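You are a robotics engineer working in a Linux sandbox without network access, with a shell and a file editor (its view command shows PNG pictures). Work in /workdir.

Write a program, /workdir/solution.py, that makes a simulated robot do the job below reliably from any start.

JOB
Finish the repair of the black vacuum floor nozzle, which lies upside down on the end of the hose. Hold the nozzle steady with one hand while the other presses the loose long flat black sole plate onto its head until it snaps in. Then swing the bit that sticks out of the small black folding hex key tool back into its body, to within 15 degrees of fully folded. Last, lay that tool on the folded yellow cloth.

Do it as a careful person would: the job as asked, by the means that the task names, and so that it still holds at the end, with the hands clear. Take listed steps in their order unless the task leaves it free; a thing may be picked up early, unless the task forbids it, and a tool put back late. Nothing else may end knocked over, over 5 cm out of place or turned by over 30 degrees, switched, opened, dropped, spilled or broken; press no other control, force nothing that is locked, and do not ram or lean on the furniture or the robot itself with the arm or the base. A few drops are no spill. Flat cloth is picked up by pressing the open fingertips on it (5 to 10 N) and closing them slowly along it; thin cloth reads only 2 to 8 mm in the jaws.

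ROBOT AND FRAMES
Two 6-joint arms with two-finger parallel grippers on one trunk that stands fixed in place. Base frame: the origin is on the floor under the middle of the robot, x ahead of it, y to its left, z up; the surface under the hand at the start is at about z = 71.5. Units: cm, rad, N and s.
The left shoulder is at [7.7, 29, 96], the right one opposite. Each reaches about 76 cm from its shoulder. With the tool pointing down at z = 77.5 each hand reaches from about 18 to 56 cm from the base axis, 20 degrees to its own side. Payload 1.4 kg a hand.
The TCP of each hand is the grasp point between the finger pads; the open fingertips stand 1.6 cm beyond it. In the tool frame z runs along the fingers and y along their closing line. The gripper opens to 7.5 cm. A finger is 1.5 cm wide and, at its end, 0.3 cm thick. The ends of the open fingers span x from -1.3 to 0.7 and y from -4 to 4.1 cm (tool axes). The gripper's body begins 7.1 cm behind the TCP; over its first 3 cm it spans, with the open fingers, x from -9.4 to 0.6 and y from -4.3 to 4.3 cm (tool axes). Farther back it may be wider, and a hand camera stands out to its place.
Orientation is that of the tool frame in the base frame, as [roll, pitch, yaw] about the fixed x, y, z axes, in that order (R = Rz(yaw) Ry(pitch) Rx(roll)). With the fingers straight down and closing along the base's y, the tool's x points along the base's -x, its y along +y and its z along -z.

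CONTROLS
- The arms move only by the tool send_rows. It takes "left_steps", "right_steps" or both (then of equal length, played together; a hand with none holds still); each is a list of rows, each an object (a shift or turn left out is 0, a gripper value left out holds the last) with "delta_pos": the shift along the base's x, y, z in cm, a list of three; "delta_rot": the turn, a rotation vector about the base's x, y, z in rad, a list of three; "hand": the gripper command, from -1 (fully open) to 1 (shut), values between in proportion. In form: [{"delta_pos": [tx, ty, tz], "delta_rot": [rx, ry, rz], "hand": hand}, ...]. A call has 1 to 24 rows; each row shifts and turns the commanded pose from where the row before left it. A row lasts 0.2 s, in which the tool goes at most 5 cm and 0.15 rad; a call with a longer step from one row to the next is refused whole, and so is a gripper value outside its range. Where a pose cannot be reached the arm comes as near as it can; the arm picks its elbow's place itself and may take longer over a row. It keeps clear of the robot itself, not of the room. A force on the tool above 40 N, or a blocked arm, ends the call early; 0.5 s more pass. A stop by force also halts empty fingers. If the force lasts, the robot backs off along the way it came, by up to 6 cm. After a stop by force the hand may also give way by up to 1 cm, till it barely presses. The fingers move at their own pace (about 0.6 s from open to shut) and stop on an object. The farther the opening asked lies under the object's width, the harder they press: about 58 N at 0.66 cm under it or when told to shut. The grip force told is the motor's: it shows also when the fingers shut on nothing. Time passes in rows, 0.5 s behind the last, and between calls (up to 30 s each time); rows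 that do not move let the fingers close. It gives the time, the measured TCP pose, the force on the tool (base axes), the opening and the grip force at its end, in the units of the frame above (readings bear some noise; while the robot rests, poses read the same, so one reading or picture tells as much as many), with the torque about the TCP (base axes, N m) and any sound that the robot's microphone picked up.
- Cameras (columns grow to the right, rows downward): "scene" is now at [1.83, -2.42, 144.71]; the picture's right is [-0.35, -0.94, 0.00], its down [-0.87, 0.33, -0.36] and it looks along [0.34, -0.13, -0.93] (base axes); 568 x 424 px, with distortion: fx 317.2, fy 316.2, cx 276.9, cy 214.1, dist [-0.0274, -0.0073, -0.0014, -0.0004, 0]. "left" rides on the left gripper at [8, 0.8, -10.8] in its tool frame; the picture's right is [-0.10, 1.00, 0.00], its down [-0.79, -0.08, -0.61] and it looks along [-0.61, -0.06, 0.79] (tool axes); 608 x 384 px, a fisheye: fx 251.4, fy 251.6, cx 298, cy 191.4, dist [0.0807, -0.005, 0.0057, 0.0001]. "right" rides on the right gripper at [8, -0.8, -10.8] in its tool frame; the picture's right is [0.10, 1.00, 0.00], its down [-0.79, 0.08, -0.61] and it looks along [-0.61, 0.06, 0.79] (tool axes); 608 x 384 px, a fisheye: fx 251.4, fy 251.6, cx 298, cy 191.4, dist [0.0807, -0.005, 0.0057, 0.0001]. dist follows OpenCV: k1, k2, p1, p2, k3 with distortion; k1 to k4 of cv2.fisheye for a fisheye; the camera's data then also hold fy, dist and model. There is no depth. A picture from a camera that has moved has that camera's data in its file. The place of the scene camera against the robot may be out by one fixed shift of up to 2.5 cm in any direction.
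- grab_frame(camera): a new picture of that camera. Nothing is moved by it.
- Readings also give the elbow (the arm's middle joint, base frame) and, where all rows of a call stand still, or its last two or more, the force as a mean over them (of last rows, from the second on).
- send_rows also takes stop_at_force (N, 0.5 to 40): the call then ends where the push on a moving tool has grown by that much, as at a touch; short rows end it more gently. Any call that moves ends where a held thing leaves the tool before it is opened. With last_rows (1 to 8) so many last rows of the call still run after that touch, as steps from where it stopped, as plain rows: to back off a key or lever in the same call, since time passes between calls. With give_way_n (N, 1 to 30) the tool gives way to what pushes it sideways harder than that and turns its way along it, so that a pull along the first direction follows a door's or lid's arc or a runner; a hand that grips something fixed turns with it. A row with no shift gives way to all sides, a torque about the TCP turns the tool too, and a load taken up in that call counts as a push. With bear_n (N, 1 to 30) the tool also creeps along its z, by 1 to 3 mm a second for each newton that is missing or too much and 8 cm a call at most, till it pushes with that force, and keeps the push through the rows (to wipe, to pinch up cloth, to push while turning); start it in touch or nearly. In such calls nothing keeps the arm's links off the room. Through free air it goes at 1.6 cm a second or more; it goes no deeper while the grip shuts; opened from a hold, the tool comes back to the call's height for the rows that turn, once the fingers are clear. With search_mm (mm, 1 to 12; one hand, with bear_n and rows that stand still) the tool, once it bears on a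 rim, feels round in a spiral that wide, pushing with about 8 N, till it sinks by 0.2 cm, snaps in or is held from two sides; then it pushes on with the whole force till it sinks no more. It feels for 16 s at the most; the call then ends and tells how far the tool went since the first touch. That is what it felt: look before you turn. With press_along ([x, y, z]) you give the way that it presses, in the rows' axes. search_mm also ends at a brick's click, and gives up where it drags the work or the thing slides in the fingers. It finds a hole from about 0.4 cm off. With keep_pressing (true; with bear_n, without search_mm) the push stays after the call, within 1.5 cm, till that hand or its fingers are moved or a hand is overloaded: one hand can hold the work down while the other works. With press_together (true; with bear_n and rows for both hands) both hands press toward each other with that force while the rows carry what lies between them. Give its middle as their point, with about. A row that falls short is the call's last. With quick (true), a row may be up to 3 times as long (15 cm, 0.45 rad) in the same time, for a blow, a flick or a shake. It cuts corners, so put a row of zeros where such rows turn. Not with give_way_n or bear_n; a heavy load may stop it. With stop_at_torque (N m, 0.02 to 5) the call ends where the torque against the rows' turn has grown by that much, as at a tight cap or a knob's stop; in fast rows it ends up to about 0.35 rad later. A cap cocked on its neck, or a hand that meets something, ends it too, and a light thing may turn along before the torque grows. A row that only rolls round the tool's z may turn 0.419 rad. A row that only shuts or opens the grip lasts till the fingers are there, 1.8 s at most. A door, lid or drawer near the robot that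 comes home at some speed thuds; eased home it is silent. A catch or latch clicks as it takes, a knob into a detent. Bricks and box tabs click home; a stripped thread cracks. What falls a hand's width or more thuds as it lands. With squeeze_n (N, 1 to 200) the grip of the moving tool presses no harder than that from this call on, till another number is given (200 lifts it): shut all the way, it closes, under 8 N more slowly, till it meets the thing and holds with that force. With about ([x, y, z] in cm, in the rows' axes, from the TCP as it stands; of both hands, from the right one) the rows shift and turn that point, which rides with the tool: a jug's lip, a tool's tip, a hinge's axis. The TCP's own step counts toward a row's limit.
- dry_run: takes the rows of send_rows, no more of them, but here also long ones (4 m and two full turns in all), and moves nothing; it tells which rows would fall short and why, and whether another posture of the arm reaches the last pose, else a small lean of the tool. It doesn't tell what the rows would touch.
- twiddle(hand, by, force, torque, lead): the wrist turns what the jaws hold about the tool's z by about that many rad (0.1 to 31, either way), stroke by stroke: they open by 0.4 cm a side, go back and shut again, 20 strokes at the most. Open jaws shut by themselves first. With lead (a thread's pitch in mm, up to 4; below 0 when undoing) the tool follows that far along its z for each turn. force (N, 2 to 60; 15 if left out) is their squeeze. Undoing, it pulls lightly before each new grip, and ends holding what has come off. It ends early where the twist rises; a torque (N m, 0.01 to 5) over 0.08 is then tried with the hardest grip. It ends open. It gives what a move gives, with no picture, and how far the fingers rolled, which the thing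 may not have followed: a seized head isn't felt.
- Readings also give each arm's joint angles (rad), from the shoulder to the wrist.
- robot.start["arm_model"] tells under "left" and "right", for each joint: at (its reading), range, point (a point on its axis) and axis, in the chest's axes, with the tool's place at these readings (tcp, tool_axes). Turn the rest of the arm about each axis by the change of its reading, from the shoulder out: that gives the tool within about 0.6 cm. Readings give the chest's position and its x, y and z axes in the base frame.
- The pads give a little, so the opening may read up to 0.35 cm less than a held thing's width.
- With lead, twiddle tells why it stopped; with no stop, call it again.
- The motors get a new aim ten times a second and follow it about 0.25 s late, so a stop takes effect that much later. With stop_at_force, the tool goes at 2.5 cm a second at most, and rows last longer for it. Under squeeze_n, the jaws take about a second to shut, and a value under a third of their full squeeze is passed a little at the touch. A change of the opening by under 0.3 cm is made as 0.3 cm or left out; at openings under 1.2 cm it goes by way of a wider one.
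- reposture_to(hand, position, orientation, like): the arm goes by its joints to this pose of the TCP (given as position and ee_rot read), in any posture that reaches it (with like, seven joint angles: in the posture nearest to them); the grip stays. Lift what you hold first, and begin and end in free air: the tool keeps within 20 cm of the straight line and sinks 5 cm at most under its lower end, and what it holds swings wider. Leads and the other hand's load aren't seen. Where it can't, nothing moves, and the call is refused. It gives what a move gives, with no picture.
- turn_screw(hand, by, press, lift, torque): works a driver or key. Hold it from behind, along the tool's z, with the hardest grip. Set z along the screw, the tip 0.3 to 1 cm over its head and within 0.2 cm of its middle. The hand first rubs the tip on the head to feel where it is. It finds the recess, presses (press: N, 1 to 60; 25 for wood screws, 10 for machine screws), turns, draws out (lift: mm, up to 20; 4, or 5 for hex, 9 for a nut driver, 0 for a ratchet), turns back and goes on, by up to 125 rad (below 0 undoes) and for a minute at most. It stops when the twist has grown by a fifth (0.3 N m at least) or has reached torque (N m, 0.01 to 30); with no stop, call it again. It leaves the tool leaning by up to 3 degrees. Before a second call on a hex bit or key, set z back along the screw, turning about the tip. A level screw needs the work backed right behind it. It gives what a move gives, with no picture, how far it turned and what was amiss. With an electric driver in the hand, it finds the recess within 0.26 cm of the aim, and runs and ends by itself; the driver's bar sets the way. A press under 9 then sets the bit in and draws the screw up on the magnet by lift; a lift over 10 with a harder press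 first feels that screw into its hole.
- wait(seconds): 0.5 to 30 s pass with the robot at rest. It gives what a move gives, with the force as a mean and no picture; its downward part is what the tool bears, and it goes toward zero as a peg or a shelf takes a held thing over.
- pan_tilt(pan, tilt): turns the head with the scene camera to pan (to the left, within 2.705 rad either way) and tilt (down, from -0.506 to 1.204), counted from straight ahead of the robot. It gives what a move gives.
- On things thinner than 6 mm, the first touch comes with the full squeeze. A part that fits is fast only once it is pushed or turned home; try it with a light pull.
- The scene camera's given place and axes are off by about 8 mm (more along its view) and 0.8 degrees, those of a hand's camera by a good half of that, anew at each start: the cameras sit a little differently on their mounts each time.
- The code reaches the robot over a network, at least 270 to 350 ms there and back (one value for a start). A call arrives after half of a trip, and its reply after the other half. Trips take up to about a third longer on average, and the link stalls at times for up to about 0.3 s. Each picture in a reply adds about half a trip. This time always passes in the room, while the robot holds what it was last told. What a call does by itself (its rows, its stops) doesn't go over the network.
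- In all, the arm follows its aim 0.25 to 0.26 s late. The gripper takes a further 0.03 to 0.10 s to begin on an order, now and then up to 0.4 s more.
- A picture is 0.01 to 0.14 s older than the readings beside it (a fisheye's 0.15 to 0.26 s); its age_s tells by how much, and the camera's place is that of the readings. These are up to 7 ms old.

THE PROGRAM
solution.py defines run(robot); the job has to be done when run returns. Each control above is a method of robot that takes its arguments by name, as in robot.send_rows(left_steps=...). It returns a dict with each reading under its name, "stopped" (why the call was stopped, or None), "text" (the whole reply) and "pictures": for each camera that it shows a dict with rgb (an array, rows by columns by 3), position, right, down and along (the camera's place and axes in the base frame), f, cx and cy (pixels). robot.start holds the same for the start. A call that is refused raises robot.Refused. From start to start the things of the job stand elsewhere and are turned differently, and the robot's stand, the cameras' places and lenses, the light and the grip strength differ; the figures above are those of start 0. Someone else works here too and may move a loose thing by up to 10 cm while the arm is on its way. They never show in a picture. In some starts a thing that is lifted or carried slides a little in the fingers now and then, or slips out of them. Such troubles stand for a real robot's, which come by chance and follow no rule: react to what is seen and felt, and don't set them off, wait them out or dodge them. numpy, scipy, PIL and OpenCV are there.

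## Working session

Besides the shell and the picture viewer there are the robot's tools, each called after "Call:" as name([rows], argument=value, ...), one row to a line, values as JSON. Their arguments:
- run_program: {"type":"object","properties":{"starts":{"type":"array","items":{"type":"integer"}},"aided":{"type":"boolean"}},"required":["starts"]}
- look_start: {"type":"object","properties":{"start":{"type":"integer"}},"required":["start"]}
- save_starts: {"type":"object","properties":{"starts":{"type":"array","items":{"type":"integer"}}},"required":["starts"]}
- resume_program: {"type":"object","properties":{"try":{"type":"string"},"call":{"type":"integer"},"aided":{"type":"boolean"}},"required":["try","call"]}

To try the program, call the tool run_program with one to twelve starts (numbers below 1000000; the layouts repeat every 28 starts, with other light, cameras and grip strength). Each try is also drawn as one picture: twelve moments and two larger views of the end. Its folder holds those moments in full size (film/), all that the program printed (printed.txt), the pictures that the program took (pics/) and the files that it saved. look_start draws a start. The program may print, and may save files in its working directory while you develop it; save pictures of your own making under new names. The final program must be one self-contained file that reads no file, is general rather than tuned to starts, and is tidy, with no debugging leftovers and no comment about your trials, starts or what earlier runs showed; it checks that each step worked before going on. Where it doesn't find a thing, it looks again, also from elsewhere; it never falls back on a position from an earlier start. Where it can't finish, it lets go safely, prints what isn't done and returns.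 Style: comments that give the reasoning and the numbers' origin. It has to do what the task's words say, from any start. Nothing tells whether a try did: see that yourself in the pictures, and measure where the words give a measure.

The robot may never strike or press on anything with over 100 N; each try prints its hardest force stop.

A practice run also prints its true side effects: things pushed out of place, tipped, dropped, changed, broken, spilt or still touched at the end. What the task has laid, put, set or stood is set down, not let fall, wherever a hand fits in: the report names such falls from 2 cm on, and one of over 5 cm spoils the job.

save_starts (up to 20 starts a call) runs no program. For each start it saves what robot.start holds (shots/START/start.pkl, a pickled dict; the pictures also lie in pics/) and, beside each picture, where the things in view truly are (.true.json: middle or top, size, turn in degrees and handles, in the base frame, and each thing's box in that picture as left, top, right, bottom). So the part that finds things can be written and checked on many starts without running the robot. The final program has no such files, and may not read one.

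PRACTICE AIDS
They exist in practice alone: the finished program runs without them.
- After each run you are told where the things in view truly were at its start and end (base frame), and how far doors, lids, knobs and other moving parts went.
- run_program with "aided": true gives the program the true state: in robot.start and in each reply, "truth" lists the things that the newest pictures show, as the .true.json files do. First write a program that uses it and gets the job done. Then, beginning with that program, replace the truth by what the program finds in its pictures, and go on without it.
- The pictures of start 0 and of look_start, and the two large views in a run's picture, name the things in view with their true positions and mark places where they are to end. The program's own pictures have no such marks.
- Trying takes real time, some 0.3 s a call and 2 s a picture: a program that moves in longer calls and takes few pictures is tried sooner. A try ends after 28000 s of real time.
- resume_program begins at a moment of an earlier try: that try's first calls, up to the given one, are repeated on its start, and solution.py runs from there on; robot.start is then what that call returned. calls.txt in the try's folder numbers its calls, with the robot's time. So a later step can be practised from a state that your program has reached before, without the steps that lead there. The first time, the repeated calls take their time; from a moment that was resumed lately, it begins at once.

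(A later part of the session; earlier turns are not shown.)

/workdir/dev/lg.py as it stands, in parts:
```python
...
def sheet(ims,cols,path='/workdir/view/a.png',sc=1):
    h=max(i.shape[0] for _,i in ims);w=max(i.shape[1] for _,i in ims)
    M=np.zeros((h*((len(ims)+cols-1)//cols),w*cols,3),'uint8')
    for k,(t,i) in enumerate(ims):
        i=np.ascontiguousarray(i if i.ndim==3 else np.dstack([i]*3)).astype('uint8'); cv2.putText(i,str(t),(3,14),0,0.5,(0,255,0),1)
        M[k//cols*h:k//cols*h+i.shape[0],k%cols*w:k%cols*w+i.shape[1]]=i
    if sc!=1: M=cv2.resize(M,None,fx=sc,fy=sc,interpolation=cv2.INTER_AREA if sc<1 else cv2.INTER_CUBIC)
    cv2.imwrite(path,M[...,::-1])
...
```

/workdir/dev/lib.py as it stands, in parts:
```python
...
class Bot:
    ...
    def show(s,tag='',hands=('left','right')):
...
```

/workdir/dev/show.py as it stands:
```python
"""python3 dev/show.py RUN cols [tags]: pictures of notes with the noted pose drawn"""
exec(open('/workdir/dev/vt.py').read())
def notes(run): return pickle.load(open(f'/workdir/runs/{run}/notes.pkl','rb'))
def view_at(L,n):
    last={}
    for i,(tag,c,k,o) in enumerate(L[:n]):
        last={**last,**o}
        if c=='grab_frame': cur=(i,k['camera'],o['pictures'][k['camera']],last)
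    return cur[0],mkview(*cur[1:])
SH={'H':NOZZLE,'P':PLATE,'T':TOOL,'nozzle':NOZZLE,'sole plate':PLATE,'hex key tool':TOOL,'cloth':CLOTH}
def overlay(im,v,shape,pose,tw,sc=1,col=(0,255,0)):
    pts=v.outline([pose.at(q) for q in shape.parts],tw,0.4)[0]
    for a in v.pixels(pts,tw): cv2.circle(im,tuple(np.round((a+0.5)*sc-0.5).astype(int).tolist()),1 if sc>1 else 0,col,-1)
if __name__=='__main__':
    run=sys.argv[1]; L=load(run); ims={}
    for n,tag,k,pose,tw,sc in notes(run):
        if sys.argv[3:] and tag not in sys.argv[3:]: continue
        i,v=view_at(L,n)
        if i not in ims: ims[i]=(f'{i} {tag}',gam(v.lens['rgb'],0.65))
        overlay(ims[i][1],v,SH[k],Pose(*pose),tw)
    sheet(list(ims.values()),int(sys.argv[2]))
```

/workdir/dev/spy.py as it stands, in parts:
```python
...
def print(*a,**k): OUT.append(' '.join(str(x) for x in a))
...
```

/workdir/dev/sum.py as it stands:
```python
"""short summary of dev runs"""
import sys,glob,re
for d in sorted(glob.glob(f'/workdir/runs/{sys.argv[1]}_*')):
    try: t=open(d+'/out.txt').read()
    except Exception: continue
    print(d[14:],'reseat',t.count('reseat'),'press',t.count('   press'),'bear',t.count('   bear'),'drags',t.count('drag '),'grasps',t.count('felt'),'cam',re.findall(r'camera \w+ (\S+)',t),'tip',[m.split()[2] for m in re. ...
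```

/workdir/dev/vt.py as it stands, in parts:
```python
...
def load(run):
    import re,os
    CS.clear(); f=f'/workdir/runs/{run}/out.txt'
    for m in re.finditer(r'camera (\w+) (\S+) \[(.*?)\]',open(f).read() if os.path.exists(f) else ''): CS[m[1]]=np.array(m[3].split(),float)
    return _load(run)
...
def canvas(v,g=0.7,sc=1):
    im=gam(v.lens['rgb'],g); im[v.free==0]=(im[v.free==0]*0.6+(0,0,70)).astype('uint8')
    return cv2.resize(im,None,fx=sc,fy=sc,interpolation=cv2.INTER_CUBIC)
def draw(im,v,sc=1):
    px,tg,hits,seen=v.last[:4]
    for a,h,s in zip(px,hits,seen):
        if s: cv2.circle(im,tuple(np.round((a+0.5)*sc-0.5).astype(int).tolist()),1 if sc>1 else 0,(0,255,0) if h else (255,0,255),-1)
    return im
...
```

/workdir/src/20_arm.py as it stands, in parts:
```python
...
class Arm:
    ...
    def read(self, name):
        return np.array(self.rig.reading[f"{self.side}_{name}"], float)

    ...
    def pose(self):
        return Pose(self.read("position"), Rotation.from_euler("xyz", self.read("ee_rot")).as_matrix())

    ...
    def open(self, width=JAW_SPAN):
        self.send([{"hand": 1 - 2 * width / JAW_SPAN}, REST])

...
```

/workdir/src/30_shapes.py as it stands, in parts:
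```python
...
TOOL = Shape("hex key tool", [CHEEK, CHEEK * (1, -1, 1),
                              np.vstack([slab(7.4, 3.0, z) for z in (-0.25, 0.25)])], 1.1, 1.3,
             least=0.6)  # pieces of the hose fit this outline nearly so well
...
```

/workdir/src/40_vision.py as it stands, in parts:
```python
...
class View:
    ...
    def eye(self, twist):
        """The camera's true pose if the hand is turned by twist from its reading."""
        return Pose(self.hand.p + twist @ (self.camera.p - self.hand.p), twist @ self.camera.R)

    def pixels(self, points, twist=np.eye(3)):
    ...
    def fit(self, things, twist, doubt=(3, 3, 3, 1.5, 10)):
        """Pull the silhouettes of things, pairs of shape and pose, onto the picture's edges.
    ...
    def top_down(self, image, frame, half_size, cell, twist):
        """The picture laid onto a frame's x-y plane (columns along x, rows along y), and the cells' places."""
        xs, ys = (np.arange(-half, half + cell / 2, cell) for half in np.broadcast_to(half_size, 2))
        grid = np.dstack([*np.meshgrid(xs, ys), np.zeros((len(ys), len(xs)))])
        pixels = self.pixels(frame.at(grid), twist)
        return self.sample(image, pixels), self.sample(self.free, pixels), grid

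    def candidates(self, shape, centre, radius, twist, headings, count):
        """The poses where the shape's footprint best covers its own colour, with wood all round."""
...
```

Call:
run_program(starts=[2013,13,18,19,24,26], aided=true)

```text
start 2013: the program ran to its end; ended at 570 s after 358 calls; force stops 0; side effects: none; picture: runs/040_start2013/film.png
truly, at the start (base frame, cm): vacuum floor nozzle middle [48.8, -1.5, 73.5], turned 105.0 degrees; nozzle head middle [57.2, 2.9, 72.8], turned to 0.0 degrees (shut -14.0, open 14.0); fold-out cross-head bit middle [56.9, -22.7, 72.5], turned to 178.0 degrees (shut 0.0, open 180.0); folding hex key tool middle [60.9, -19.2, 72.6], turned 134.0 degrees; folded cleaning cloth middle [43.1, -27.6, 72.5], turned -135.0 degrees; vacuum hose handle middle [34.3, -13.0, 73.4], turned 105.0 degrees; steel parts dish middle [47.7, -44.2, 72.3], turned -131.0 degrees; far nozzle wheel middle [54.9, -4.0, 74.4], turned to 0.0 degrees (shut 0.0, open 360.0); near nozzle wheel middle [49.9, 3.4, 74.4], turned to 0.0 degrees (shut 0.0, open 360.0)
truly, at the end (base frame, cm): vacuum floor nozzle middle [48.1, -0.6, 73.5], turned 106.0 degrees; nozzle head middle [56.5, 4.1, 72.8], turned to -0.0 degrees (shut -14.0, open 14.0); fold-out cross-head bit middle [40.6, -27.4, 74.3], turned to 13.0 degrees (shut 0.0, open 180.0); folding hex key tool middle [42.0, -27.6, 74.6], turned 92.0 degrees; folded cleaning cloth middle [43.1, -27.6, 72.5], turned -135.0 degrees; three millimetre hex key middle [39.9, -26.7, 74.7], turned to 0.1 degrees (shut 0.0, open 180.0); six millimetre hex key middle [44.1, -26.9, 74.7], turned to 0.1 degrees (shut 0.0, open 180.0); steel parts dish middle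 [47.7, -44.2, 72.3], turned -131.0 degrees; vacuum hose handle middle [33.9, -12.5, 73.5], turned 107.0 degrees
truly, parts that move: nozzle head turns from -14 (shut) to 14 (open) degrees: 0 at the start, -7.4 to 0 on the way, -0 at the end; fold-out cross-head bit turns from 0 (shut) to 180 (open) degrees: 178 at the start, 12.9 to 180 on the way, 13 at the end; far nozzle wheel turns from 0 (shut) to 360 (open) degrees: 0 at the start, 0 to 0.2 on the way, 0.2 at the end; near nozzle wheel turns from 0 (shut) to 360 (open) degrees: 0 at the start, 0 to 0.2 on the way, 0.2 at the end; two millimetre hex key turns from 0 (shut) to 180 (open) degrees: 0 at the start, 0 to 0.1 on the way, 0.1 at the end; six millimetre hex key turns from 0 (shut) to 180 (open) degrees: 0 at the start, 0 to 0.1 on the way, 0.1 at the end; three millimetre hex key turns from 0 (shut) to 180 (open) degrees: 0 at the start, 0 to 0.1 on the way, 0.1 at the end; five millimetre hex key turns from 0 (shut) to 180 (open) degrees: 0 at the start, 0 to 0.1 on the way, 0.1 at the end
snapping the sole plate in: stopped in row 5 (left hand): the arm was blocked; the commanded pose is now the measured one
snapping the sole plate in: the jaws read 5.8 cm on the sole plate
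Done: the sole plate is snapped in, and the folded tool lies on the cloth.

start 13: the program ran to its end; ended at 317 s after 211 calls; force stops 0; side effects: none; picture: runs/040_start13/film.png
truly, at the start (base frame, cm): vacuum floor nozzle middle [45.2, 2.1, 73.5], turned 105.0 degrees; nozzle head middle [53.7, 6.5, 72.8], turned to 0.0 degrees (shut -14.0, open 14.0); folding hex key tool middle [53.0, -12.4, 72.6], turned 120.0 degrees; folded cleaning cloth middle [39.6, -24.0, 72.5], turned -135.0 degrees; vacuum hose handle middle [30.8, -9.4, 73.4], turned 105.0 degrees; near nozzle wheel middle [46.4, 6.9, 74.4], turned to 0.0 degrees (shut 0.0, open 360.0); far nozzle wheel middle [51.4, -0.5, 74.4], turned to 0.0 degrees (shut 0.0, open 360.0); steel parts dish middle [44.2, -40.7, 72.3], turned -131.0 degrees
truly, at the end (base frame, cm): vacuum floor nozzle middle [45.4, 2.3, 73.5], turned 101.0 degrees; nozzle head middle [54.2, 6.1, 72.8], turned to -0.0 degrees (shut -14.0, open 14.0); folding hex key tool middle [40.2, -24.2, 74.6], turned -77.0 degrees; folded cleaning cloth middle [39.6, -24.1, 72.5], turned -135.0 degrees; six millimetre hex key middle [38.2, -25.3, 74.7], turned to 0.1 degrees (shut 0.0, open 180.0); five millimetre hex key middle [38.0, -24.4, 74.7], turned to 0.1 degrees (shut 0.0, open 180.0); steel parts dish middle [44.2, -40.7, 72.3], turned -131.0 degrees; four millimetre hex key middle [37.9, -23.8, 74.7], turned to 0.1 degrees (shut 0.0, open 180.0); vacuum hose handle middle [30.6, -8.7, 73.4], turned 104.0 degrees
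truly, parts that move: nozzle head turns from -14 (shut) to 14 (open) degrees: 0 at the start, -0.1 to 0 on the way, -0 at the end; near nozzle wheel turns from 0 (shut) to 360 (open) degrees: 0 at the start, 0 to 0 on the way, 0 at the end; far nozzle wheel turns from 0 (shut) to 360 (open) degrees: 0 at the start, 0 to 0 on the way, 0 at the end; fold-out cross-head bit turns from 0 (shut) to 180 (open) degrees: 178 at the start, 11.9 to 180 on the way, 12 at the end; two millimetre hex key turns from 0 (shut) to 180 (open) degrees: 0 at the start, 0 to 0.1 on the way, 0.1 at the end; three millimetre hex key turns from 0 (shut) to 180 (open) degrees: 0 at the start, 0 to 0.1 on the way, 0.1 at the end; six millimetre hex key turns from 0 (shut) to 180 (open) degrees: 0 at the start, 0 to 0.1 on the way, 0.1 at the end; five millimetre hex key turns from 0 (shut) to 180 (open) degrees: 0 at the start, 0 to 0.1 on the way, 0.1 at the end
Done: the sole plate is snapped in, and the folded tool lies on the cloth.

start 18: the program ran to its end; ended at 363 s after 224 calls; force stops 0; side effects: none; picture: runs/040_start18/film.png
truly, at the start (base frame, cm): vacuum floor nozzle middle [48.8, -1.5, 73.5], turned 105.0 degrees; nozzle head middle [57.2, 2.9, 72.8], turned to 0.0 degrees (shut -14.0, open 14.0); fold-out cross-head bit middle [54.4, -19.1, 72.5], turned to 178.0 degrees (shut 0.0, open 180.0); folding hex key tool middle [58.2, -15.5, 72.6], turned 136.0 degrees; folded cleaning cloth middle [43.1, -27.6, 72.5], turned -135.0 degrees; near nozzle wheel middle [49.9, 3.4, 74.4], turned to 0.0 degrees (shut 0.0, open 360.0); vacuum hose handle middle [34.3, -13.0, 73.4], turned 105.0 degrees; plastic chip middle [18.7, -26.2, 71.6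], turned -165.0 degrees; far nozzle wheel middle [54.9, -4.0, 74.4], turned to 0.0 degrees (shut 0.0, open 360.0); steel parts dish middle [47.7, -44.2, 72.3], turned -131.0 degrees; nozzle sole plate middle [66.5, 11.4, 72.0], turned -135.0 degrees
truly, at the end (base frame, cm): vacuum floor nozzle middle [48.7, -1.3, 73.5], turned 105.0 degrees; nozzle head middle [57.2, 3.2, 72.8], turned to -0.0 degrees (shut -14.0, open 14.0); folding hex key tool middle [42.5, -27.5, 74.6], turned -84.0 degrees; folded cleaning cloth middle [43.1, -27.6, 72.5], turned -135.0 degrees; six millimetre hex key middle [40.4, -28.3, 74.7], turned to 0.1 degrees (shut 0.0, open 180.0); five millimetre hex key middle [40.4, -27.4, 74.7], turned to 0.1 degrees (shut 0.0, open 180.0); four millimetre hex key middle [40.3, -26.7, 74.7], turned to 0.1 degrees (shut 0.0, open 180.0); steel parts dish middle [47.7, -44.2, 72.3], turned -131.0 degrees; vacuum hose handle middle [34.3, -12.8, 73.4], turned 105.0 degrees; plastic chip middle [33.0, -4.8, 71.6], turned -165.0 degrees
truly, parts that move: nozzle head turns from -14 (shut) to 14 (open) degrees: 0 at the start, -0.1 to 0 on the way, -0 at the end; fold-out cross-head bit turns from 0 (shut) to 180 (open) degrees: 178 at the start, 12.7 to 180 on the way, 12.8 at the end; near nozzle wheel turns from 0 (shut) to 360 (open) degrees: 0 at the start, 0 to 0 on the way, 0 at the end; far nozzle wheel turns from 0 (shut) to 360 (open) degrees: 0 at the start, 0 to 0 on the way, 0 at the end; two millimetre hex key turns from 0 (shut) to 180 (open) degrees: 0 at the start, 0 to 0.1 on the way, 0.1 at the end; six millimetre hex key turns from 0 (shut) to 180 (open) degrees: 0 at the start, 0 to 0.1 on the way, 0.1 at the end; three millimetre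 hex key turns from 0 (shut) to 180 (open) degrees: 0 at the start, 0 to 0.1 on the way, 0.1 at the end; five millimetre hex key turns from 0 (shut) to 180 (open) degrees: 0 at the start, 0 to 0.1 on the way, 0.1 at the end
folding the bit: the right hand does not see the hex key tool near [ 58. -15.  72.]
folding the bit: the right hand does not see the hex key tool near [ 59. -15.  72.]
Done: the sole plate is snapped in, and the folded tool lies on the cloth.

start 19: the program ran to its end; ended at 341 s after 228 calls; force stops 0; side effects: none; picture: runs/040_start19/film.png
truly, at the start (base frame, cm): vacuum floor nozzle middle [45.2, 2.1, 73.5], turned 105.0 degrees; nozzle head middle [53.7, 6.5, 72.8], turned to 0.0 degrees (shut -14.0, open 14.0); fold-out cross-head bit middle [51.7, -20.8, 72.5], turned to 178.0 degrees (shut 0.0, open 180.0); folding hex key tool middle [51.8, -15.5, 72.6], turned -179.0 degrees; folded cleaning cloth middle [39.6, -24.0, 72.5], turned -135.0 degrees; near nozzle wheel middle [46.4, 6.9, 74.4], turned to 0.0 degrees (shut 0.0, open 360.0); vacuum hose handle middle [30.8, -9.4, 73.4], turned 105.0 degrees; far nozzle wheel middle [51.4, -0.5, 74.4], turned to 0.0 degrees (shut 0.0, open 360.0); steel parts dish middle [44.2, -40.7, 72.3], turned -131.0 degrees; plastic chip middle [15.2, -22.7, 71.6], turned -165.0 degrees; six millimetre hex key middle [51.2, -13.4, 72.7], turned to 0.0 degrees (shut 0.0, open 180.0); nozzle sole plate middle [63.0, 14.9, 72.0], turned -135.0 degrees
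truly, at the end (base frame, cm): vacuum floor nozzle middle [45.1, 2.4, 73.5], turned 105.0 degrees; nozzle head middle [53.6, 6.8, 72.8], turned to -0.0 degrees (shut -14.0, open 14.0); fold-out cross-head bit middle [37.1, -24.2, 74.3], turned to 12.9 degrees (shut 0.0, open 180.0); folding hex key tool middle [38.5, -24.1, 74.6], turned 102.0 degrees; folded cleaning cloth middle [39.3, -24.1, 72.5], turned -136.0 degrees; two millimetre hex key middle [36.7, -25.4, 74.7], turned to 0.1 degrees (shut 0.0, open 180.0); steel parts dish middle [44.2, -40.7, 72.3], turned -131.0 degrees; three millimetre hex key middle [36.3, -23.6, 74.7], turned to 0.1 degrees (shut 0.0, open 180.0); five millimetre hex key middle [40.6, -23.9, 74.7], turned to 0.1 degrees (shut 0.0, open 180.0); six millimetre hex key middle [40.5, -23.0, 74.7], turned to 0.1 degrees (shut 0.0, open 180.0); vacuum hose handle middle [30.8, -9.2, 73.4], turned 106.0 degrees; near nozzle wheel middle [46.3, 7.3, 74.4], turned to 0.0 degrees (shut 0.0, open 360.0)
truly, parts that move: nozzle head turns from -14 (shut) to 14 (open) degrees: 0 at the start, 0 to 0 on the way, -0 at the end; fold-out cross-head bit turns from 0 (shut) to 180 (open) degrees: 178 at the start, 12.8 to 180 on the way, 12.9 at the end; near nozzle wheel turns from 0 (shut) to 360 (open) degrees: 0 at the start, 0 to 0 on the way, 0 at the end; far nozzle wheel turns from 0 (shut) to 360 (open) degrees: 0 at the start, 0 to 0 on the way, 0 at the end; six millimetre hex key turns from 0 (shut) to 180 (open) degrees: 0 at the start, 0 to 0.1 on the way, 0.1 at the end; five millimetre hex key turns from 0 (shut) to 180 (open) degrees: 0 at the start, 0 to 0.1 on the way, 0.1 at the end; four millimetre hex key turns from 0 (shut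) to 180 (open) degrees: 0 at the start, 0 to 0.1 on the way, 0.1 at the end; fan speed knob turns from 0 (shut) to 100 (open) degrees: 0 at the start, 0 to 0 on the way, 0 at the end
Done: the sole plate is snapped in, and the folded tool lies on the cloth.

start 24: the program ran to its end; ended at 304 s after 192 calls; force stops 0; side effects: none; picture: runs/040_start24/film.png
truly, at the start (base frame, cm): vacuum floor nozzle middle [48.8, -1.5, 73.5], turned 105.0 degrees; nozzle head middle [57.2, 2.9, 72.8], turned to 0.0 degrees (shut -14.0, open 14.0); fold-out cross-head bit middle [58.6, -14.4, 72.5], turned to 178.0 degrees (shut 0.0, open 180.0); folding hex key tool middle [57.8, -19.6, 72.6], turned -7.0 degrees; folded cleaning cloth middle [43.1, -27.6, 72.5], turned -135.0 degrees; vacuum hose handle middle [34.3, -13.0, 73.4], turned 105.0 degrees; near nozzle wheel middle [49.9, 3.4, 74.4], turned to 0.0 degrees (shut 0.0, open 360.0); far nozzle wheel middle [54.9, -4.0, 74.4], turned to 0.0 degrees (shut 0.0, open 360.0); six millimetre hex key middle [58.1, -21.7, 72.7], turned to 0.0 degrees (shut 0.0, open 180.0); steel parts dish middle [47.7, -44.2, 72.3], turned -131.0 degrees; nozzle sole plate middle [66.5, 11.4, 72.0], turned -135.0 degrees
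truly, at the end (base frame, cm): vacuum floor nozzle middle [48.8, -1.2, 73.5], turned 105.0 degrees; nozzle head middle [57.3, 3.2, 72.8], turned to -0.0 degrees (shut -14.0, open 14.0); fold-out cross-head bit middle [41.8, -27.5, 74.3], turned to 11.7 degrees (shut 0.0, open 180.0); folding hex key tool middle [43.2, -27.5, 74.6], turned 97.0 degrees; folded cleaning cloth middle [43.2, -27.5, 72.5], turned -135.0 degrees; steel parts dish middle [47.7, -44.2, 72.3], turned -131.0 degrees; vacuum hose handle middle [34.4, -12.8, 73.4], turned 105.0 degrees; plastic chip middle [33.0, -4.8, 71.6], turned -165.0 degrees
truly, parts that move: nozzle head turns from -14 (shut) to 14 (open) degrees: 0 at the start, -0.1 to 0 on the way, -0 at the end; fold-out cross-head bit turns from 0 (shut) to 180 (open) degrees: 178 at the start, 11.6 to 180 on the way, 11.7 at the end; near nozzle wheel turns from 0 (shut) to 360 (open) degrees: 0 at the start, 0 to 0 on the way, 0 at the end; far nozzle wheel turns from 0 (shut) to 360 (open) degrees: 0 at the start, 0 to 0 on the way, 0 at the end; six millimetre hex key turns from 0 (shut) to 180 (open) degrees: 0 at the start, 0 to 0.1 on the way, 0.1 at the end; two millimetre hex key turns from 0 (shut) to 180 (open) degrees: 0 at the start, 0 to 0.1 on the way, 0.1 at the end; three millimetre hex key turns from 0 (shut) to 180 (open) degrees: 0 at the start, 0 to 0.1 on the way, 0.1 at the end; four millimetre hex key turns from 0 (shut) to 180 (open) degrees: 0 at the start, 0 to 0.1 on the way, 0.1 at the end
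snapping the sole plate in: stopped in row 5 (left hand): the arm was blocked; the commanded pose is now the measured one
Done: the sole plate is snapped in, and the folded tool lies on the cloth.

start 26: the program ran to its end; ended at 333 s after 206 calls; force stops 0; side effects: none; picture: runs/040_start26/film.png
truly, at the start (base frame, cm): vacuum floor nozzle middle [41.7, -1.5, 73.5], turned 105.0 degrees; nozzle head middle [50.2, 2.9, 72.8], turned to 0.0 degrees (shut -14.0, open 14.0); fold-out cross-head bit middle [59.4, -20.0, 72.5], turned to 178.0 degrees (shut 0.0, open 180.0); folding hex key tool middle [54.4, -18.5, 72.6], turned -105.0 degrees; folded cleaning cloth middle [36.1, -27.6, 72.5], turned -135.0 degrees; steel parts dish middle [40.7, -44.2, 72.3], turned -131.0 degrees; six millimetre hex key middle [52.2, -18.5, 72.7], turned to 0.0 degrees (shut 0.0, open 180.0); vacuum hose handle middle [27.3, -13.0, 73.4], turned 105.0 degrees; far nozzle wheel middle [47.9, -4.0, 74.4], turned to 0.0 degrees (shut 0.0, open 360.0); near nozzle wheel middle [42.9, 3.4, 74.4], turned to 0.0 degrees (shut 0.0, open 360.0); black hand vacuum plug middle [67.5, -32.2, 73.4], turned 110.0 degrees
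truly, at the end (base frame, cm): vacuum floor nozzle middle [41.7, -1.3, 73.5], turned 105.0 degrees; nozzle head middle [50.2, 3.0, 72.8], turned to -0.0 degrees (shut -14.0, open 14.0); fold-out cross-head bit middle [33.8, -27.3, 74.4], turned to 9.7 degrees (shut 0.0, open 180.0); folding hex key tool middle [35.2, -27.3, 74.6], turned 96.0 degrees; folded cleaning cloth middle [36.0, -27.2, 72.5], turned -135.0 degrees; two millimetre hex key middle [33.2, -28.5, 74.7], turned to 2.2 degrees (shut 0.0, open 180.0); three millimetre hex key middle [33.0, -26.6, 74.7], turned to 0.9 degrees (shut 0.0, open 180.0); five millimetre hex key middle [37.3, -27.4, 74.6], turned to 0.3 degrees (shut 0.0, open 180.0); steel parts dish middle [40.7, -44.2, 72.3], turned -131.0 degrees; six millimetre hex key middle [37.2, -26.5, 74.6], turned to 0.8 degrees (shut 0.0, open 180.0); vacuum hose handle middle [27.3, -12.9, 73.4], turned 105.0 degrees
truly, parts that move: nozzle head turns from -14 (shut) to 14 (open) degrees: 0 at the start, 0 to 0 on the way, -0 at the end; fold-out cross-head bit turns from 0 (shut) to 180 (open) degrees: 178 at the start, 9.6 to 180 on the way, 9.7 at the end; six millimetre hex key turns from 0 (shut) to 180 (open) degrees: 0 at the start, 0 to 0.8 on the way, 0.8 at the end; far nozzle wheel turns from 0 (shut) to 360 (open) degrees: 0 at the start, 0 to 0 on the way, -0 at the end; near nozzle wheel turns from 0 (shut) to 360 (open) degrees: 0 at the start, 0 to 0 on the way, -0 at the end; five millimetre hex key turns from 0 (shut) to 180 (open) degrees: 0 at the start, 0 to 0.3 on the way, 0.3 at the end; four millimetre hex key turns from 0 (shut) to 180 (open) degrees: 0 at the start, 0 to 2 on the way, 2 at the end; two millimetre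 hex key turns from 0 (shut) to 180 (open) degrees: 0 at the start, 0 to 2.2 on the way, 2.2 at the end
laying the tool on the cloth: stopped in row 5 (right hand): the held thing left the tool; the commanded pose is now the measured one
Done: the sole plate is snapped in, and the folded tool lies on the cloth.
```

```bash
cd /workdir; python3 dev/sum.py 040; grep -vE "marks| scene | high | neck | over | bare | pre " runs/040_start2013/out.txt | cut -c1-170 | sed -n 3,75p; grep -B6 -A2 "!!.*blocked" runs/040_start24/out.txt | cut -c1-170
```

```text
040_start13 reseat 0 press 1 bear 0 drags 0 grasps 3 cam ['0.61', '0.61'] tip ['-0.16'] flat ['15.4'] high 0
040_start18 reseat 0 press 1 bear 0 drags 0 grasps 3 cam ['0.59', '0.6'] tip ['0.07'] flat ['14.8'] high 1
040_start19 reseat 0 press 1 bear 0 drags 0 grasps 3 cam ['0.63', '0.62'] tip ['-0.04'] flat ['14.6'] high 0
040_start2013 reseat 2 press 2 bear 1 drags 0 grasps 3 cam ['0.62', '0.55'] tip ['0.58'] flat ['14.6'] high 0
040_start24 reseat 0 press 1 bear 0 drags 0 grasps 2 cam ['0.6', '0.6'] tip ['-0.43'] flat ['16.7'] high 1
040_start26 reseat 0 press 1 bear 1 drags 0 grasps 3 cam ['0.57', '0.59'] tip ['-0.4'] flat ['16.3'] high 0
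grip [-6.   0.   1.6] [  0. -38.   0.]
touch [-6.07 -0.12  1.82] [-6.   0.   1.6] [1.9 0.3 6.7]
56 held sole plate 0.81 [64.01  9.45 74.21] -57.4 tw [-1.4 -0.8 -0.3] err [ 0.55  0.01 -0.39] -1.4
held [-6.02 -0.09  1.84] [ -0.74 -37.5    0.54]
73 top nozzle 0.77 [57.2   2.62 73.96] -57.9 tw [-0.7 -2.1 -0.3] err [ 0.26 -0.3  -0.14] -1.9
73 top TRUE plate in head [-0.11 -0.17  0.2 ] -0.0
   offset [ 0.15 -0.2 ] 0.1
   touch at [-27.   -17.16  -0.4 ]
   press [-1.04 -0.49  2.27] [-2.   1.5 21.8] 
   bear [-0.73  0.41 -0.55] [-1.19 -0.58  2.11] [-0.1  0.6 23.6] 
82 !! ['press_plate', 'fit_plate'] None stopped in row 5 (left hand): the arm was blocked; the commanded pose is now the measured one
snapping the sole plate in: stopped in row 5 (left hand): the arm was blocked; the commanded pose is now the measured one
126 top nozzle 0.77 [57.19  2.66 73.95] -57.7 tw [-1.3 -2.2 -0.3] err [ 0.39 -0.39 -0.15] -1.7
126 top TRUE plate in head [ 0.44 -0.06 -0.2 ] -0.0
   offset [ 0.35 -0.  ] 0.1
   reseat
touch [-6.36 -0.15  2.08] [-6.   0.   1.6] [-7.8  2.1  6.4]
snapping the sole plate in: the jaws read 5.8 cm on the sole plate
180 top nozzle 0.75 [56.7   3.83 74.2 ] -56.1 tw [ 0.7 -2.6 -0.3] err [ 0.36 -0.13 -0.2 ] -1.7
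180 top TRUE plate in head [ 0.4   0.21 -0.3 ] 0.4
   offset [0.35 0.1 ] 0.1
   reseat
touch [-6.08 -0.13  2.15] [-6.   0.   1.6] [-3.7  0.6  6.1]
held [-6.11 -0.25  2.04] [ -0.44 -19.89   0.01]
208 top nozzle 0.83 [56.55  4.   74.04] -55.9 tw [-0.4 -2.2 -0.3] err [ 0.11 -0.02 -0.16] -1.5
208 top TRUE plate in head [ 0.06  0.08 -0.1 ] -0.6
   offset [ 0.15 -0.  ] 0.1
   touch at [-21.46 -14.67  -0.19]
217 !! ['press_plate', 'fit_plate'] snap None
   press [-1.12 -0.42  2.1 ] [-2.4  1.5 19.9] snap
225 top nozzle 0.87 [56.55  3.99 74.09] -56.0 tw [-0.7 -2.4 -0.3] err [ 0.12 -0.03 -0.01] -1.6
225 top TRUE plate in head [ 0.   0.  -0.1] -0.6
   offset [ 0. -0.] 0.1
242 tool hex key tool 0.68 [ 61.21 -18.77  72.67] 47.0 tw [1.7 0.3 1.3] err [-0.52 -0.09  0.07] 3.0
   bit [-0.01  0.46] (np.True_, np.True_)
   spot [ 47.21 -11.77  72.67] -66 4.218914794921876 16.40001984834671 45.070451897623244 6
250 near hex key tool 0.88 [ 61.17 -19.13  73.05] -132.6 tw [-2.  -0.3  1.3] err [-0.25  0.13  0.45] 3.4
   felt [ 0.53 -0.35 -0.09] [7.  1.1 1.3]
267 setdown TRUE bit 177.9 ([46.7, -11.9, 72.7], -159.0, 2)
274 tool hex key tool 0.80 [ 46.65 -11.51  72.74] 113.7 tw [ 1.3 -0.4  0.9] err [-0.41  0.31  0.14] 2.7
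   bit [0.02 0.94] (np.True_, np.True_)
   spot [ 48.65 -11.51  72.74] -67 5.3500000000000005 16.741473245620725 46.489942049547075 0
285 near hex key tool 0.68 [ 45.88 -10.93  72.85] -66.5 tw [-0.2 -0.8  0.9] err [-1.22 -0.19  0.25] 2.5
   felt [-0.2  -0.14 -0.09] [-1.4 -2.1  6. ]
295 start TRUE bit 180.0 ([48.4, -10.2, 80.1], -159.0, 86)
   tip [-0.12  0.    0.58] [-10.4   0.    7.5] [-0.66 -0.74 -3.06]
297 flat TRUE bit 14.6 ([48.6, -12.2, 72.7], -159.0, 4)
300 released TRUE bit 12.9 ([48.6, -12.1, 72.6], -159.0, 1)
304 tool hex key tool 0.80 [ 48.91 -11.68  72.75] 114.6 tw [ 1.  -0.8  1. ] err [-0.28  0.44  0.15] 3.6
   bit [0.02 0.02] (np.True_, np.True_)
307 near hex key tool 0.77 [ 48.7  -11.68  72.65] -65.3 tw [-1.3  1.7  1. ] err [-0.36  0.24  0.05] 3.7
   bridge [-0.38 -0.25 -0.05] [ 1.   0.6 11.3]
314 fingertip TRUE bit 12.9 ([48.6, -12.1, 72.6], -159.0, 1)
328 tool hex key tool 0.84 [ 48.64 -11.46  72.67] 114.5 tw [ 1.6 -1.7  1. ] err [-0.58  0.26  0.07] 3.5
   bit [0.03 0.03] (np.True_, np.True_)
331 near hex key tool 0.71 [ 48.92 -11.47  72.96] 114.2 tw [ 1.5 -2.4  1. ] err [-0.47  0.52  0.36] 3.2
   felt [0.08 0.4  0.  ] [-1.8 -1.4  0.7]
346 cloth cloth 0.47 [ 42.  -27.5  73.5] 50.0 tw [2.8 0.3 1. ] err [ 0.71 -0.85  0.  ] 5.0
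349 setdown TRUE bit 12.9 ([41.9, -27.6, 74.3], 92.0, 3)
356 tool hex key tool 0.77 [ 42.1  -27.35  75.51] 5.3 tw [ 1.7 -0.4  0.6] err [-0.11 -0.25  0.91] 3.3
   bit [-0.01  0.01] (np.True_, np.True_)
Done: the sole plate is snapped in, and the folded tool lies on the cloth.
75 top nozzle 0.79 [57.33  2.84 74.22] -53.0 tw [-0.6 -1.9  0.1] err [ 0.37 -0.09  0.12] 3.0
75 top TRUE plate in head [0.06 0.08 0.  ] -0.0
   marks [0.15 1.25] 0.87 [-11.65  -0.2 ] 0.92
   offset [ 0.1 -0. ] 0.1
   touch at [-25.59 -19.21  -0.36]
   press [-1.51 -0.56  2.11] [ 1.5  0.  17.8] 
86 !! ['press_plate', 'fit_plate'] snap stopped in row 5 (left hand): the arm was blocked; the commanded pose is now the measured one
snapping the sole plate in: stopped in row 5 (left hand): the arm was blocked; the commanded pose is now the measured one
102 high hex key tool 0.82 [ 58.95 -18.6   73.2 ] 77.6 tw [ 0.5  0.8 -0.2] err [ 1.13 -1.02  0.6 ] -5.4
```

```bash
cd /workdir; cat > /tmp/t.py <<'E'
exec(open('/workdir/dev/vt.py').read())
for d in sorted(glob.glob('/workdir/runs/03[2356]_*')+glob.glob('/workdir/runs/040_*')):
    run=d.split('/')[-1]; L=load(run); prev=None
    for i,(tag,c,k,o) in enumerate(L):
        if c=='send_rows' and tag.startswith('press_plate') and o['left_force'][2]>12 or (o.get('stopped') and tag.startswith('press_plate')):
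            rows=k['left_steps']; s=np.sum([r.get('delta_pos',[0,0,0]) for r in rows],axis=0)
            if 'bear_n' in k or (i+1<len(L) and 'bear_n' in L[i+1][2]): print(run,i,'bear %.0f'%k['bear_n'] if 'bear_n' in k else 'press',np.round(s,1),round(np.linalg.norm(s),1),o['left_force'],o.get('heard'),(o['stopped'] or '')[:44], [l[:150] for l in o['text'].splitlines() if 'bear' in l or 'crept' in l])
E
python3 /tmp/t.py | cut -c1-260; python3 - <<'E'
import pickle
L=pickle.load(open('/workdir/runs/040_start2013/log.pkl','rb'))
print(L[81][3]['text'][:1500])
E
```

```text
032_start2 81 press [ -8.5   4.5 -10.5] 14.2 [-3.6, 1.4, 16.3] None  []
032_start2 82 bear 17 [0 0 0] 0.0 [3.2, -0.9, 0.7] snap stopped in row 14 (left hand): the arm was b []
032_start5 110 press [-5.7  3.1 -7.9] 10.3 [-3.5, 1.7, 16.4] None  []
032_start5 111 bear 20 [0 0 0] 0.0 [-1.6, 1.3, 26.2] snap  []
033_start9 65 press [-5.1  2.5 -8.3] 10.1 [-3.4, 1.0, 15.9] None  []
033_start9 66 bear 23 [0 0 0] 0.0 [-0.6, 0.6, 26.8] snap  []
035_start17 84 press [ -7.8   4.3 -10.2] 13.5 [0.6, -0.2, 18.1] None  []
035_start17 85 bear 19 [0 0 0] 0.0 [4.5, -1.7, 1.1] snap stopped in row 14 (left hand): the arm was b []
035_start8 73 press [-3.   2.5 -4.6] 6.1 [1.2, -1.2, 20.4] None  []
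035_start8 74 bear 21 [0 0 0] 0.0 [0.4, -1.1, 29.7] snap  []
036_start1018 77 press [-6.1  3.2 -8.2] 10.7 [1.4, -0.8, 21.0] None  []
036_start1018 78 bear 20 [0 0 0] 0.0 [1.7, -0.8, 24.3] None  []
036_start1018 79 bear 20 [0 0 0] 0.0 [1.8, -0.3, 26.6] None  []
036_start1018 80 bear 20 [0 0 0] 0.0 [0.6, 0.4, 28.5] None  []
040_start2013 80 press [ -8.2   4.7 -10.2] 13.9 [-2.0, 1.5, 21.8] None  []
040_start2013 81 bear 17 [0 0 0] 0.0 [-0.1, 0.6, 23.6] None  []
040_start2013 82 bear 17 [0 0 0] 0.0 [0.5, -0.7, 0.6] None stopped in row 5 (left hand): the arm was bl []
040_start24 85 press [ -8.5   4.7 -10.5] 14.3 [1.5, 0.0, 17.8] None  []
040_start24 86 bear 17 [0 0 0] 0.0 [1.9, -1.3, 1.5] snap stopped in row 5 (left hand): the arm was bl []
040_start26 76 press [-4.3  2.5 -7.8] 9.2 [-2.5, 1.8, 19.3] None  []
040_start26 77 bear 24 [0 0 0] 0.0 [-0.7, -0.3, 23.5] snap  []
t: 120.9
left_position: [56.08, 3.32, 76.07]
left_ee_rot: [3.137, 0.512, 2.133]
left_force: [-0.1, 0.6, 23.6]
left_mean force: [1.38, -0.06, 22.95]
left_ft_torque: [-0.06, -0.11, -0.05]
left_width: 0.0
left_grasp_force: 45.1
left_joint angles: [0.45, 1.127, 0.0, 1.002, 0.564, 1.312, -0.497]
left_elbow: [29.31, 18.8, 107.29]
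right_position: [46.08, -3.49, 73.89]
right_ee_rot: [-3.129, 0.59, -2.789]
right_force: [-0.7, -2.0, 1.0]
right_mean force: [-0.6, -1.05, 0.65]
right_ft_torque: [0.0, 0.13, 0.1]
right_width: 3.63
right_grasp_force: 27.4
right_joint angles: [0.62, 0.803, 0.0, 1.801, -0.033, 1.73, 0.223]
right_elbow: [23.1, -17.81, 114.3]
left joints allow a turn about the tool's z of: [1.571, -2.618]
chest position: [-0.05, 0.01, 96.01]
chest axes: [[1.0, 0.0, 0.0005], [0.0, 1.0, 0.0], [-0.0005, 0.0, 1.0]]
head pan, tilt: [-0.051, 1.0]
```

```bash
cd /workdir; python3 dev/calls.py 040_start2013 124 146 left "nozzle head" | cut -c1-200;  python3 dev/calls.py 040_start2013 126 146 right | cut -c1-120 | awk 'NR%3==0'; grep -E " neck | over | bare " runs/040_start2013/out.txt | cut -c1-150; cat dev/calls.py
```

```text
125 travel<plate_offset [52.94  9.35 79.75] z [ 0.15 -0.2  -0.97] F [0.  0.3 1.3] 6.3 ([57.3, 3.2, 72.8], None, -0.0)
128 travel<reseat_plate [54.26  7.64 78.38] z [ 0.19 -0.24 -0.95] F [ 5.  -2.3 -0.3] 6.3 ([57.3, 3.2, 72.8], None, -0.0)
129 settle<grip_plate [54.51  7.18 77.11] z [ 0.2  -0.25 -0.95] F [-1.   0.9  1.2] 6.3 ([57.3, 3.2, 72.8], None, -0.0)
130 settle<grip_plate [53.94  7.48 76.39] z [ 0.18 -0.25 -0.95] F [-7.4  3.8 -0.5] 6.3 ([57.3, 3.2, 72.8], None, -0.0)
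131 settle<grip_plate [53.96  7.43 76.44] z [ 0.18 -0.25 -0.95] F [-3.   1.6  0.2] 6.3 ([57.3, 3.2, 72.8], None, -0.0)
132 settle<grip_plate [54.15  7.35 76.57] z [ 0.18 -0.25 -0.95] F [ 0.6 -0.8  0.2] 6.3 ([57.3, 3.2, 72.8], None, -0.0)
133 settle<grip_plate [54.14  7.47 76.58] z [ 0.18 -0.25 -0.95] F [ 4.6 -2.  -0.8] 6.3 ([57.3, 3.2, 72.8], None, -0.0)
134 grip_plate<reseat_plate [53.84  7.65 76.03] z [ 0.17 -0.24 -0.96] F [-7.8  2.1  6.4] 6.3 ([57.3, 3.2, 72.8], None, -0.1)
135 shut<grip_plate [53.93  7.66 76.05] z [ 0.17 -0.24 -0.95] F [-1.9 -0.2  6.6] 5.8 ([57.3, 3.2, 72.8], None, -0.1)
136 rise<park [53.25  8.61 77.3 ] z [ 0.14 -0.19 -0.97] F [-4.1  1.6 -9.4] 5.8 ([56.8, 4.5, 73.5], None, -4.6)
137 rise<park [52.79  8.57 85.6 ] z [ 0.12 -0.21 -0.97] F [-12.    5.9  -3. ] 0.0 ([56.6, 4.1, 73.4], None, -7.4)
138 retake_aim<park [52.71  8.64 85.98] z [ 0.12 -0.21 -0.97] F [-4.5  1.6 -1. ] 0.0 ([56.6, 4.1, 73.4], None, -7.4)
139 travel<park [28.43 42.11 95.8 ] z [ 0. -0. -1.] F [4.6 2.  1.8] 0.0 ([56.6, 4.1, 73.4], None, -7.3)
140 put_back<park [28.39 42.13 95.8 ] z [-0.  0. -1.] F [3.1 2.  1.1] 0.0 ([56.6, 4.1, 73.4], None, -7.3)
141 open<put_back [28.38 42.13 95.8 ] z [-0. -0. -1.] F [2.8 0.7 0.9] 0.0 ([56.6, 4.1, 73.1], None, -7.3)
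142 rise<park [28.38 42.13 95.8 ] z [-0. -0. -1.] F [2.6 1.7 0.2] 0.0 ([56.6, 4.1, 73.1], None, -7.3)
143 rise<park [28.36 42.15 95.8 ] z [-0. -0. -1.] F [2.6 1.2 0.2] 0.0 ([56.6, 4.1, 73.1], None, -7.3)
144 retake_aim<park [28.36 42.16 95.8 ] z [-0. -0. -1.] F [2.4 0.6 1.2] 0.0 ([56.6, 4.1, 73.1], None, -7.3)
145 travel<park [28.34 42.15 95.8 ] z [-0. -0. -1.] F [2.2 1.3 0.6] 0.0 ([56.6, 4.1, 73.1], None, -7.3)
130 settle<grip_plate [45.54 -3.52 73.84] z [ 0.55  0.17 -0.82] F [-0.3 -1.1  0.9] 3.65
133 settle<grip_plate [45.54 -3.52 73.84] z [ 0.55  0.17 -0.82] F [-0.3 -2.   1.8] 3.65
136 rise<park [45.45 -2.71 73.92] z [ 0.54  0.2  -0.82] F [-2.4  0.6  2.7] 3.63
139 travel<park [45.3  -3.11 73.88] z [ 0.54  0.18 -0.82] F [-1.8 -0.7  3.2] 3.63
142 rise<park [45.16 -3.56 81.32] z [ 0.53  0.17 -0.83] F [-0.2  0.3 -2.5] 6.32
145 travel<park [ 28.17 -42.29  95.73] z [-0.   -0.01 -1.  ] F [ 5.7 -2.1  1.3] 6.32
28 neck nozzle 0.59 [57.44  3.85 74.21] -53.5 tw [-0.7  0.5 -0.2] err [-0.66  0.73  0.11] 2.5
37 over sole plate 0.86 [66.83 10.66 71.07] -57.6 tw [ 0.4 -1.7 -0.3] err [ 0.8  -0.14 -0.43] -1.6
37 over nozzle 0.81 [57.12  2.49 73.67] -57.8 tw [ 0.4 -1.7 -0.3] err [ 0.37 -0.35 -0.43] -1.8
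40 bare nozzle 0.78 [57.31  2.52 73.72] -57.5 tw [-0.3 -1.8 -0.4] err [ 0.46 -0.17 -0.38] -1.5
40 bare sole plate 0.71 [66.95 10.76 71.12] -56.2 tw [-0.3 -1.8 -0.4] err [ 0.79  0.01 -0.38] -0.2
114 neck nozzle 0.51 [57.07  4.25 74.29] -52.3 tw [-1.5  1.5  1.3] err [-1.16  0.51  0.19] 3.7
167 neck nozzle 0.53 [56.53  5.35 74.67] -50.7 tw [-0.5  1.1  1.5] err [-1.06  0.67  0.27] 3.7
"""python3 dev/calls.py RUN from to side [thing ...]"""
exec(open('/workdir/dev/vt.py').read())
L=load(sys.argv[1]); side=sys.argv[4]
for i in range(int(sys.argv[2]),int(sys.argv[3])):
    tag,n,k,o=L[i]
    if side+'_position' not in o: continue
    R=Rotation.from_euler('xyz',o[side+'_ee_rot']).as_matrix()
    ts=[(tru(o,x) or {}) for x in sys.argv[5:]] if 'truth' in o else []
    print(i,tag[:28],np.array(o[side+'_position']),'z',R[:,2],'F',np.array(o[side+'_force']),o[side+'_width'],*[(t.get('centre'),t.get('yaw'),t.get('tilt',t.get('now'))) for t in ts if t])
```

```bash
cd /workdir; cat > /tmp/n.py <<'E'
exec(open('/workdir/dev/show.py').read().split("if __name__")[0])
run='040_start18'; L=load(run); ims=[]
for i,(tag,c,k,o) in enumerate(L[:150]):
    if c=='grab_frame' and 'look_at_tool' in tag:
        j,v=view_at(L,i+1)
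        T=[x for x in (o['truth']['things'] if isinstance(o['truth'],dict) else o['truth']) if x['name']=='folding hex key tool'][0]
        cs=v.candidates(TOOL,np.array(T['centre']),13,np.eye(3),range(0,180,5),20)
        for c_ in cs[:3]:
            f=v.fit([(TOOL,c_.pose)],np.eye(3))[0]
            green = v.top_down(v.rgb[..., 1], f.pose, (3.8, 1.6), 0.2, f.twist)[0]
            print(i,round(c_.score,2),c_.pose.p,round(f.score,2),f.pose.p,np.percentile(green,[10,95])/v.wood_colour[1])
        f=v.fit([(TOOL,cs[0].pose)],np.eye(3))[0]
        px=v.pixels(f.pose.p).astype(int)
        im=draw(canvas(v,0.65,3),v,3)[max(0,3*px[1]-200):3*px[1]+200,3*px[0]-250:3*px[0]+250]
        ims.append((str(i),im))
sheet(ims,3)
E
python3 /tmp/n.py; grep -h " tool hex" runs/0{35,36,40}_*/out.txt | awk '{print $6}' | sort | uniq -c | awk '{printf "%s:%s ",$2,$1}'
```

```text
92 0.82 [ 58.88 -14.82  72.6 ] 0.6 [ 58.37 -14.81  72.82] [0.28 1.46]
92 0.36 [62.38 -5.82 72.6 ] 0.23 [62.42 -4.55 72.72] [0.16 0.47]
92 0.28 [ 70.88 -17.82  72.6 ] 0.0 [ 70.83 -16.76  72.6 ] [0.52 1.03]
104 0.82 [ 58.88 -14.82  72.6 ] 0.57 [ 58.39 -14.82  72.77] [0.29 1.61]
104 0.36 [62.88 -5.82 72.6 ] 0.08 [62.25 -3.71 72.58] [0.15 0.48]
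104 0.27 [ 70.88 -17.82  72.6 ] 0.0 [ 71.4  -17.32  72.62] [0.5  1.04]
114 0.82 [ 58.88 -14.82  72.6 ] 0.61 [ 58.38 -14.74  72.74] [0.3  1.65]
114 0.39 [62.88 -5.82 72.6 ] 0.13 [62.5  -4.46 72.72] [0.16 0.49]
114 0.27 [ 70.88 -17.32  72.6 ] 0.0 [ 70.92 -16.61  72.6 ] [0.59 1.03]
144 0.78 [ 49.58 -14.12  72.6 ] 0.82 [ 49.26 -14.26  72.7 ] [0.33 1.76]
144 0.58 [42.58 -3.62 72.6 ] 0.24 [44.49 -2.53 72.3 ] [0.34 0.92]
144 0.28 [ 61.58 -17.62  72.6 ] 0.0 [ 61.58 -17.68  72.6 ] [0.59 1.07]
0.60:1 0.61:1 0.67:1 0.68:1 0.69:2 0.70:1 0.71:1 0.72:3 0.73:3 0.74:5 0.75:7 0.76:7 0.77:5 0.78:4 0.79:3 0.80:10 0.81:2 0.82:8 0.83:3 0.84:8 0.85:3 0.86:2 0.87:2 0.89:2 0.90:2 
```

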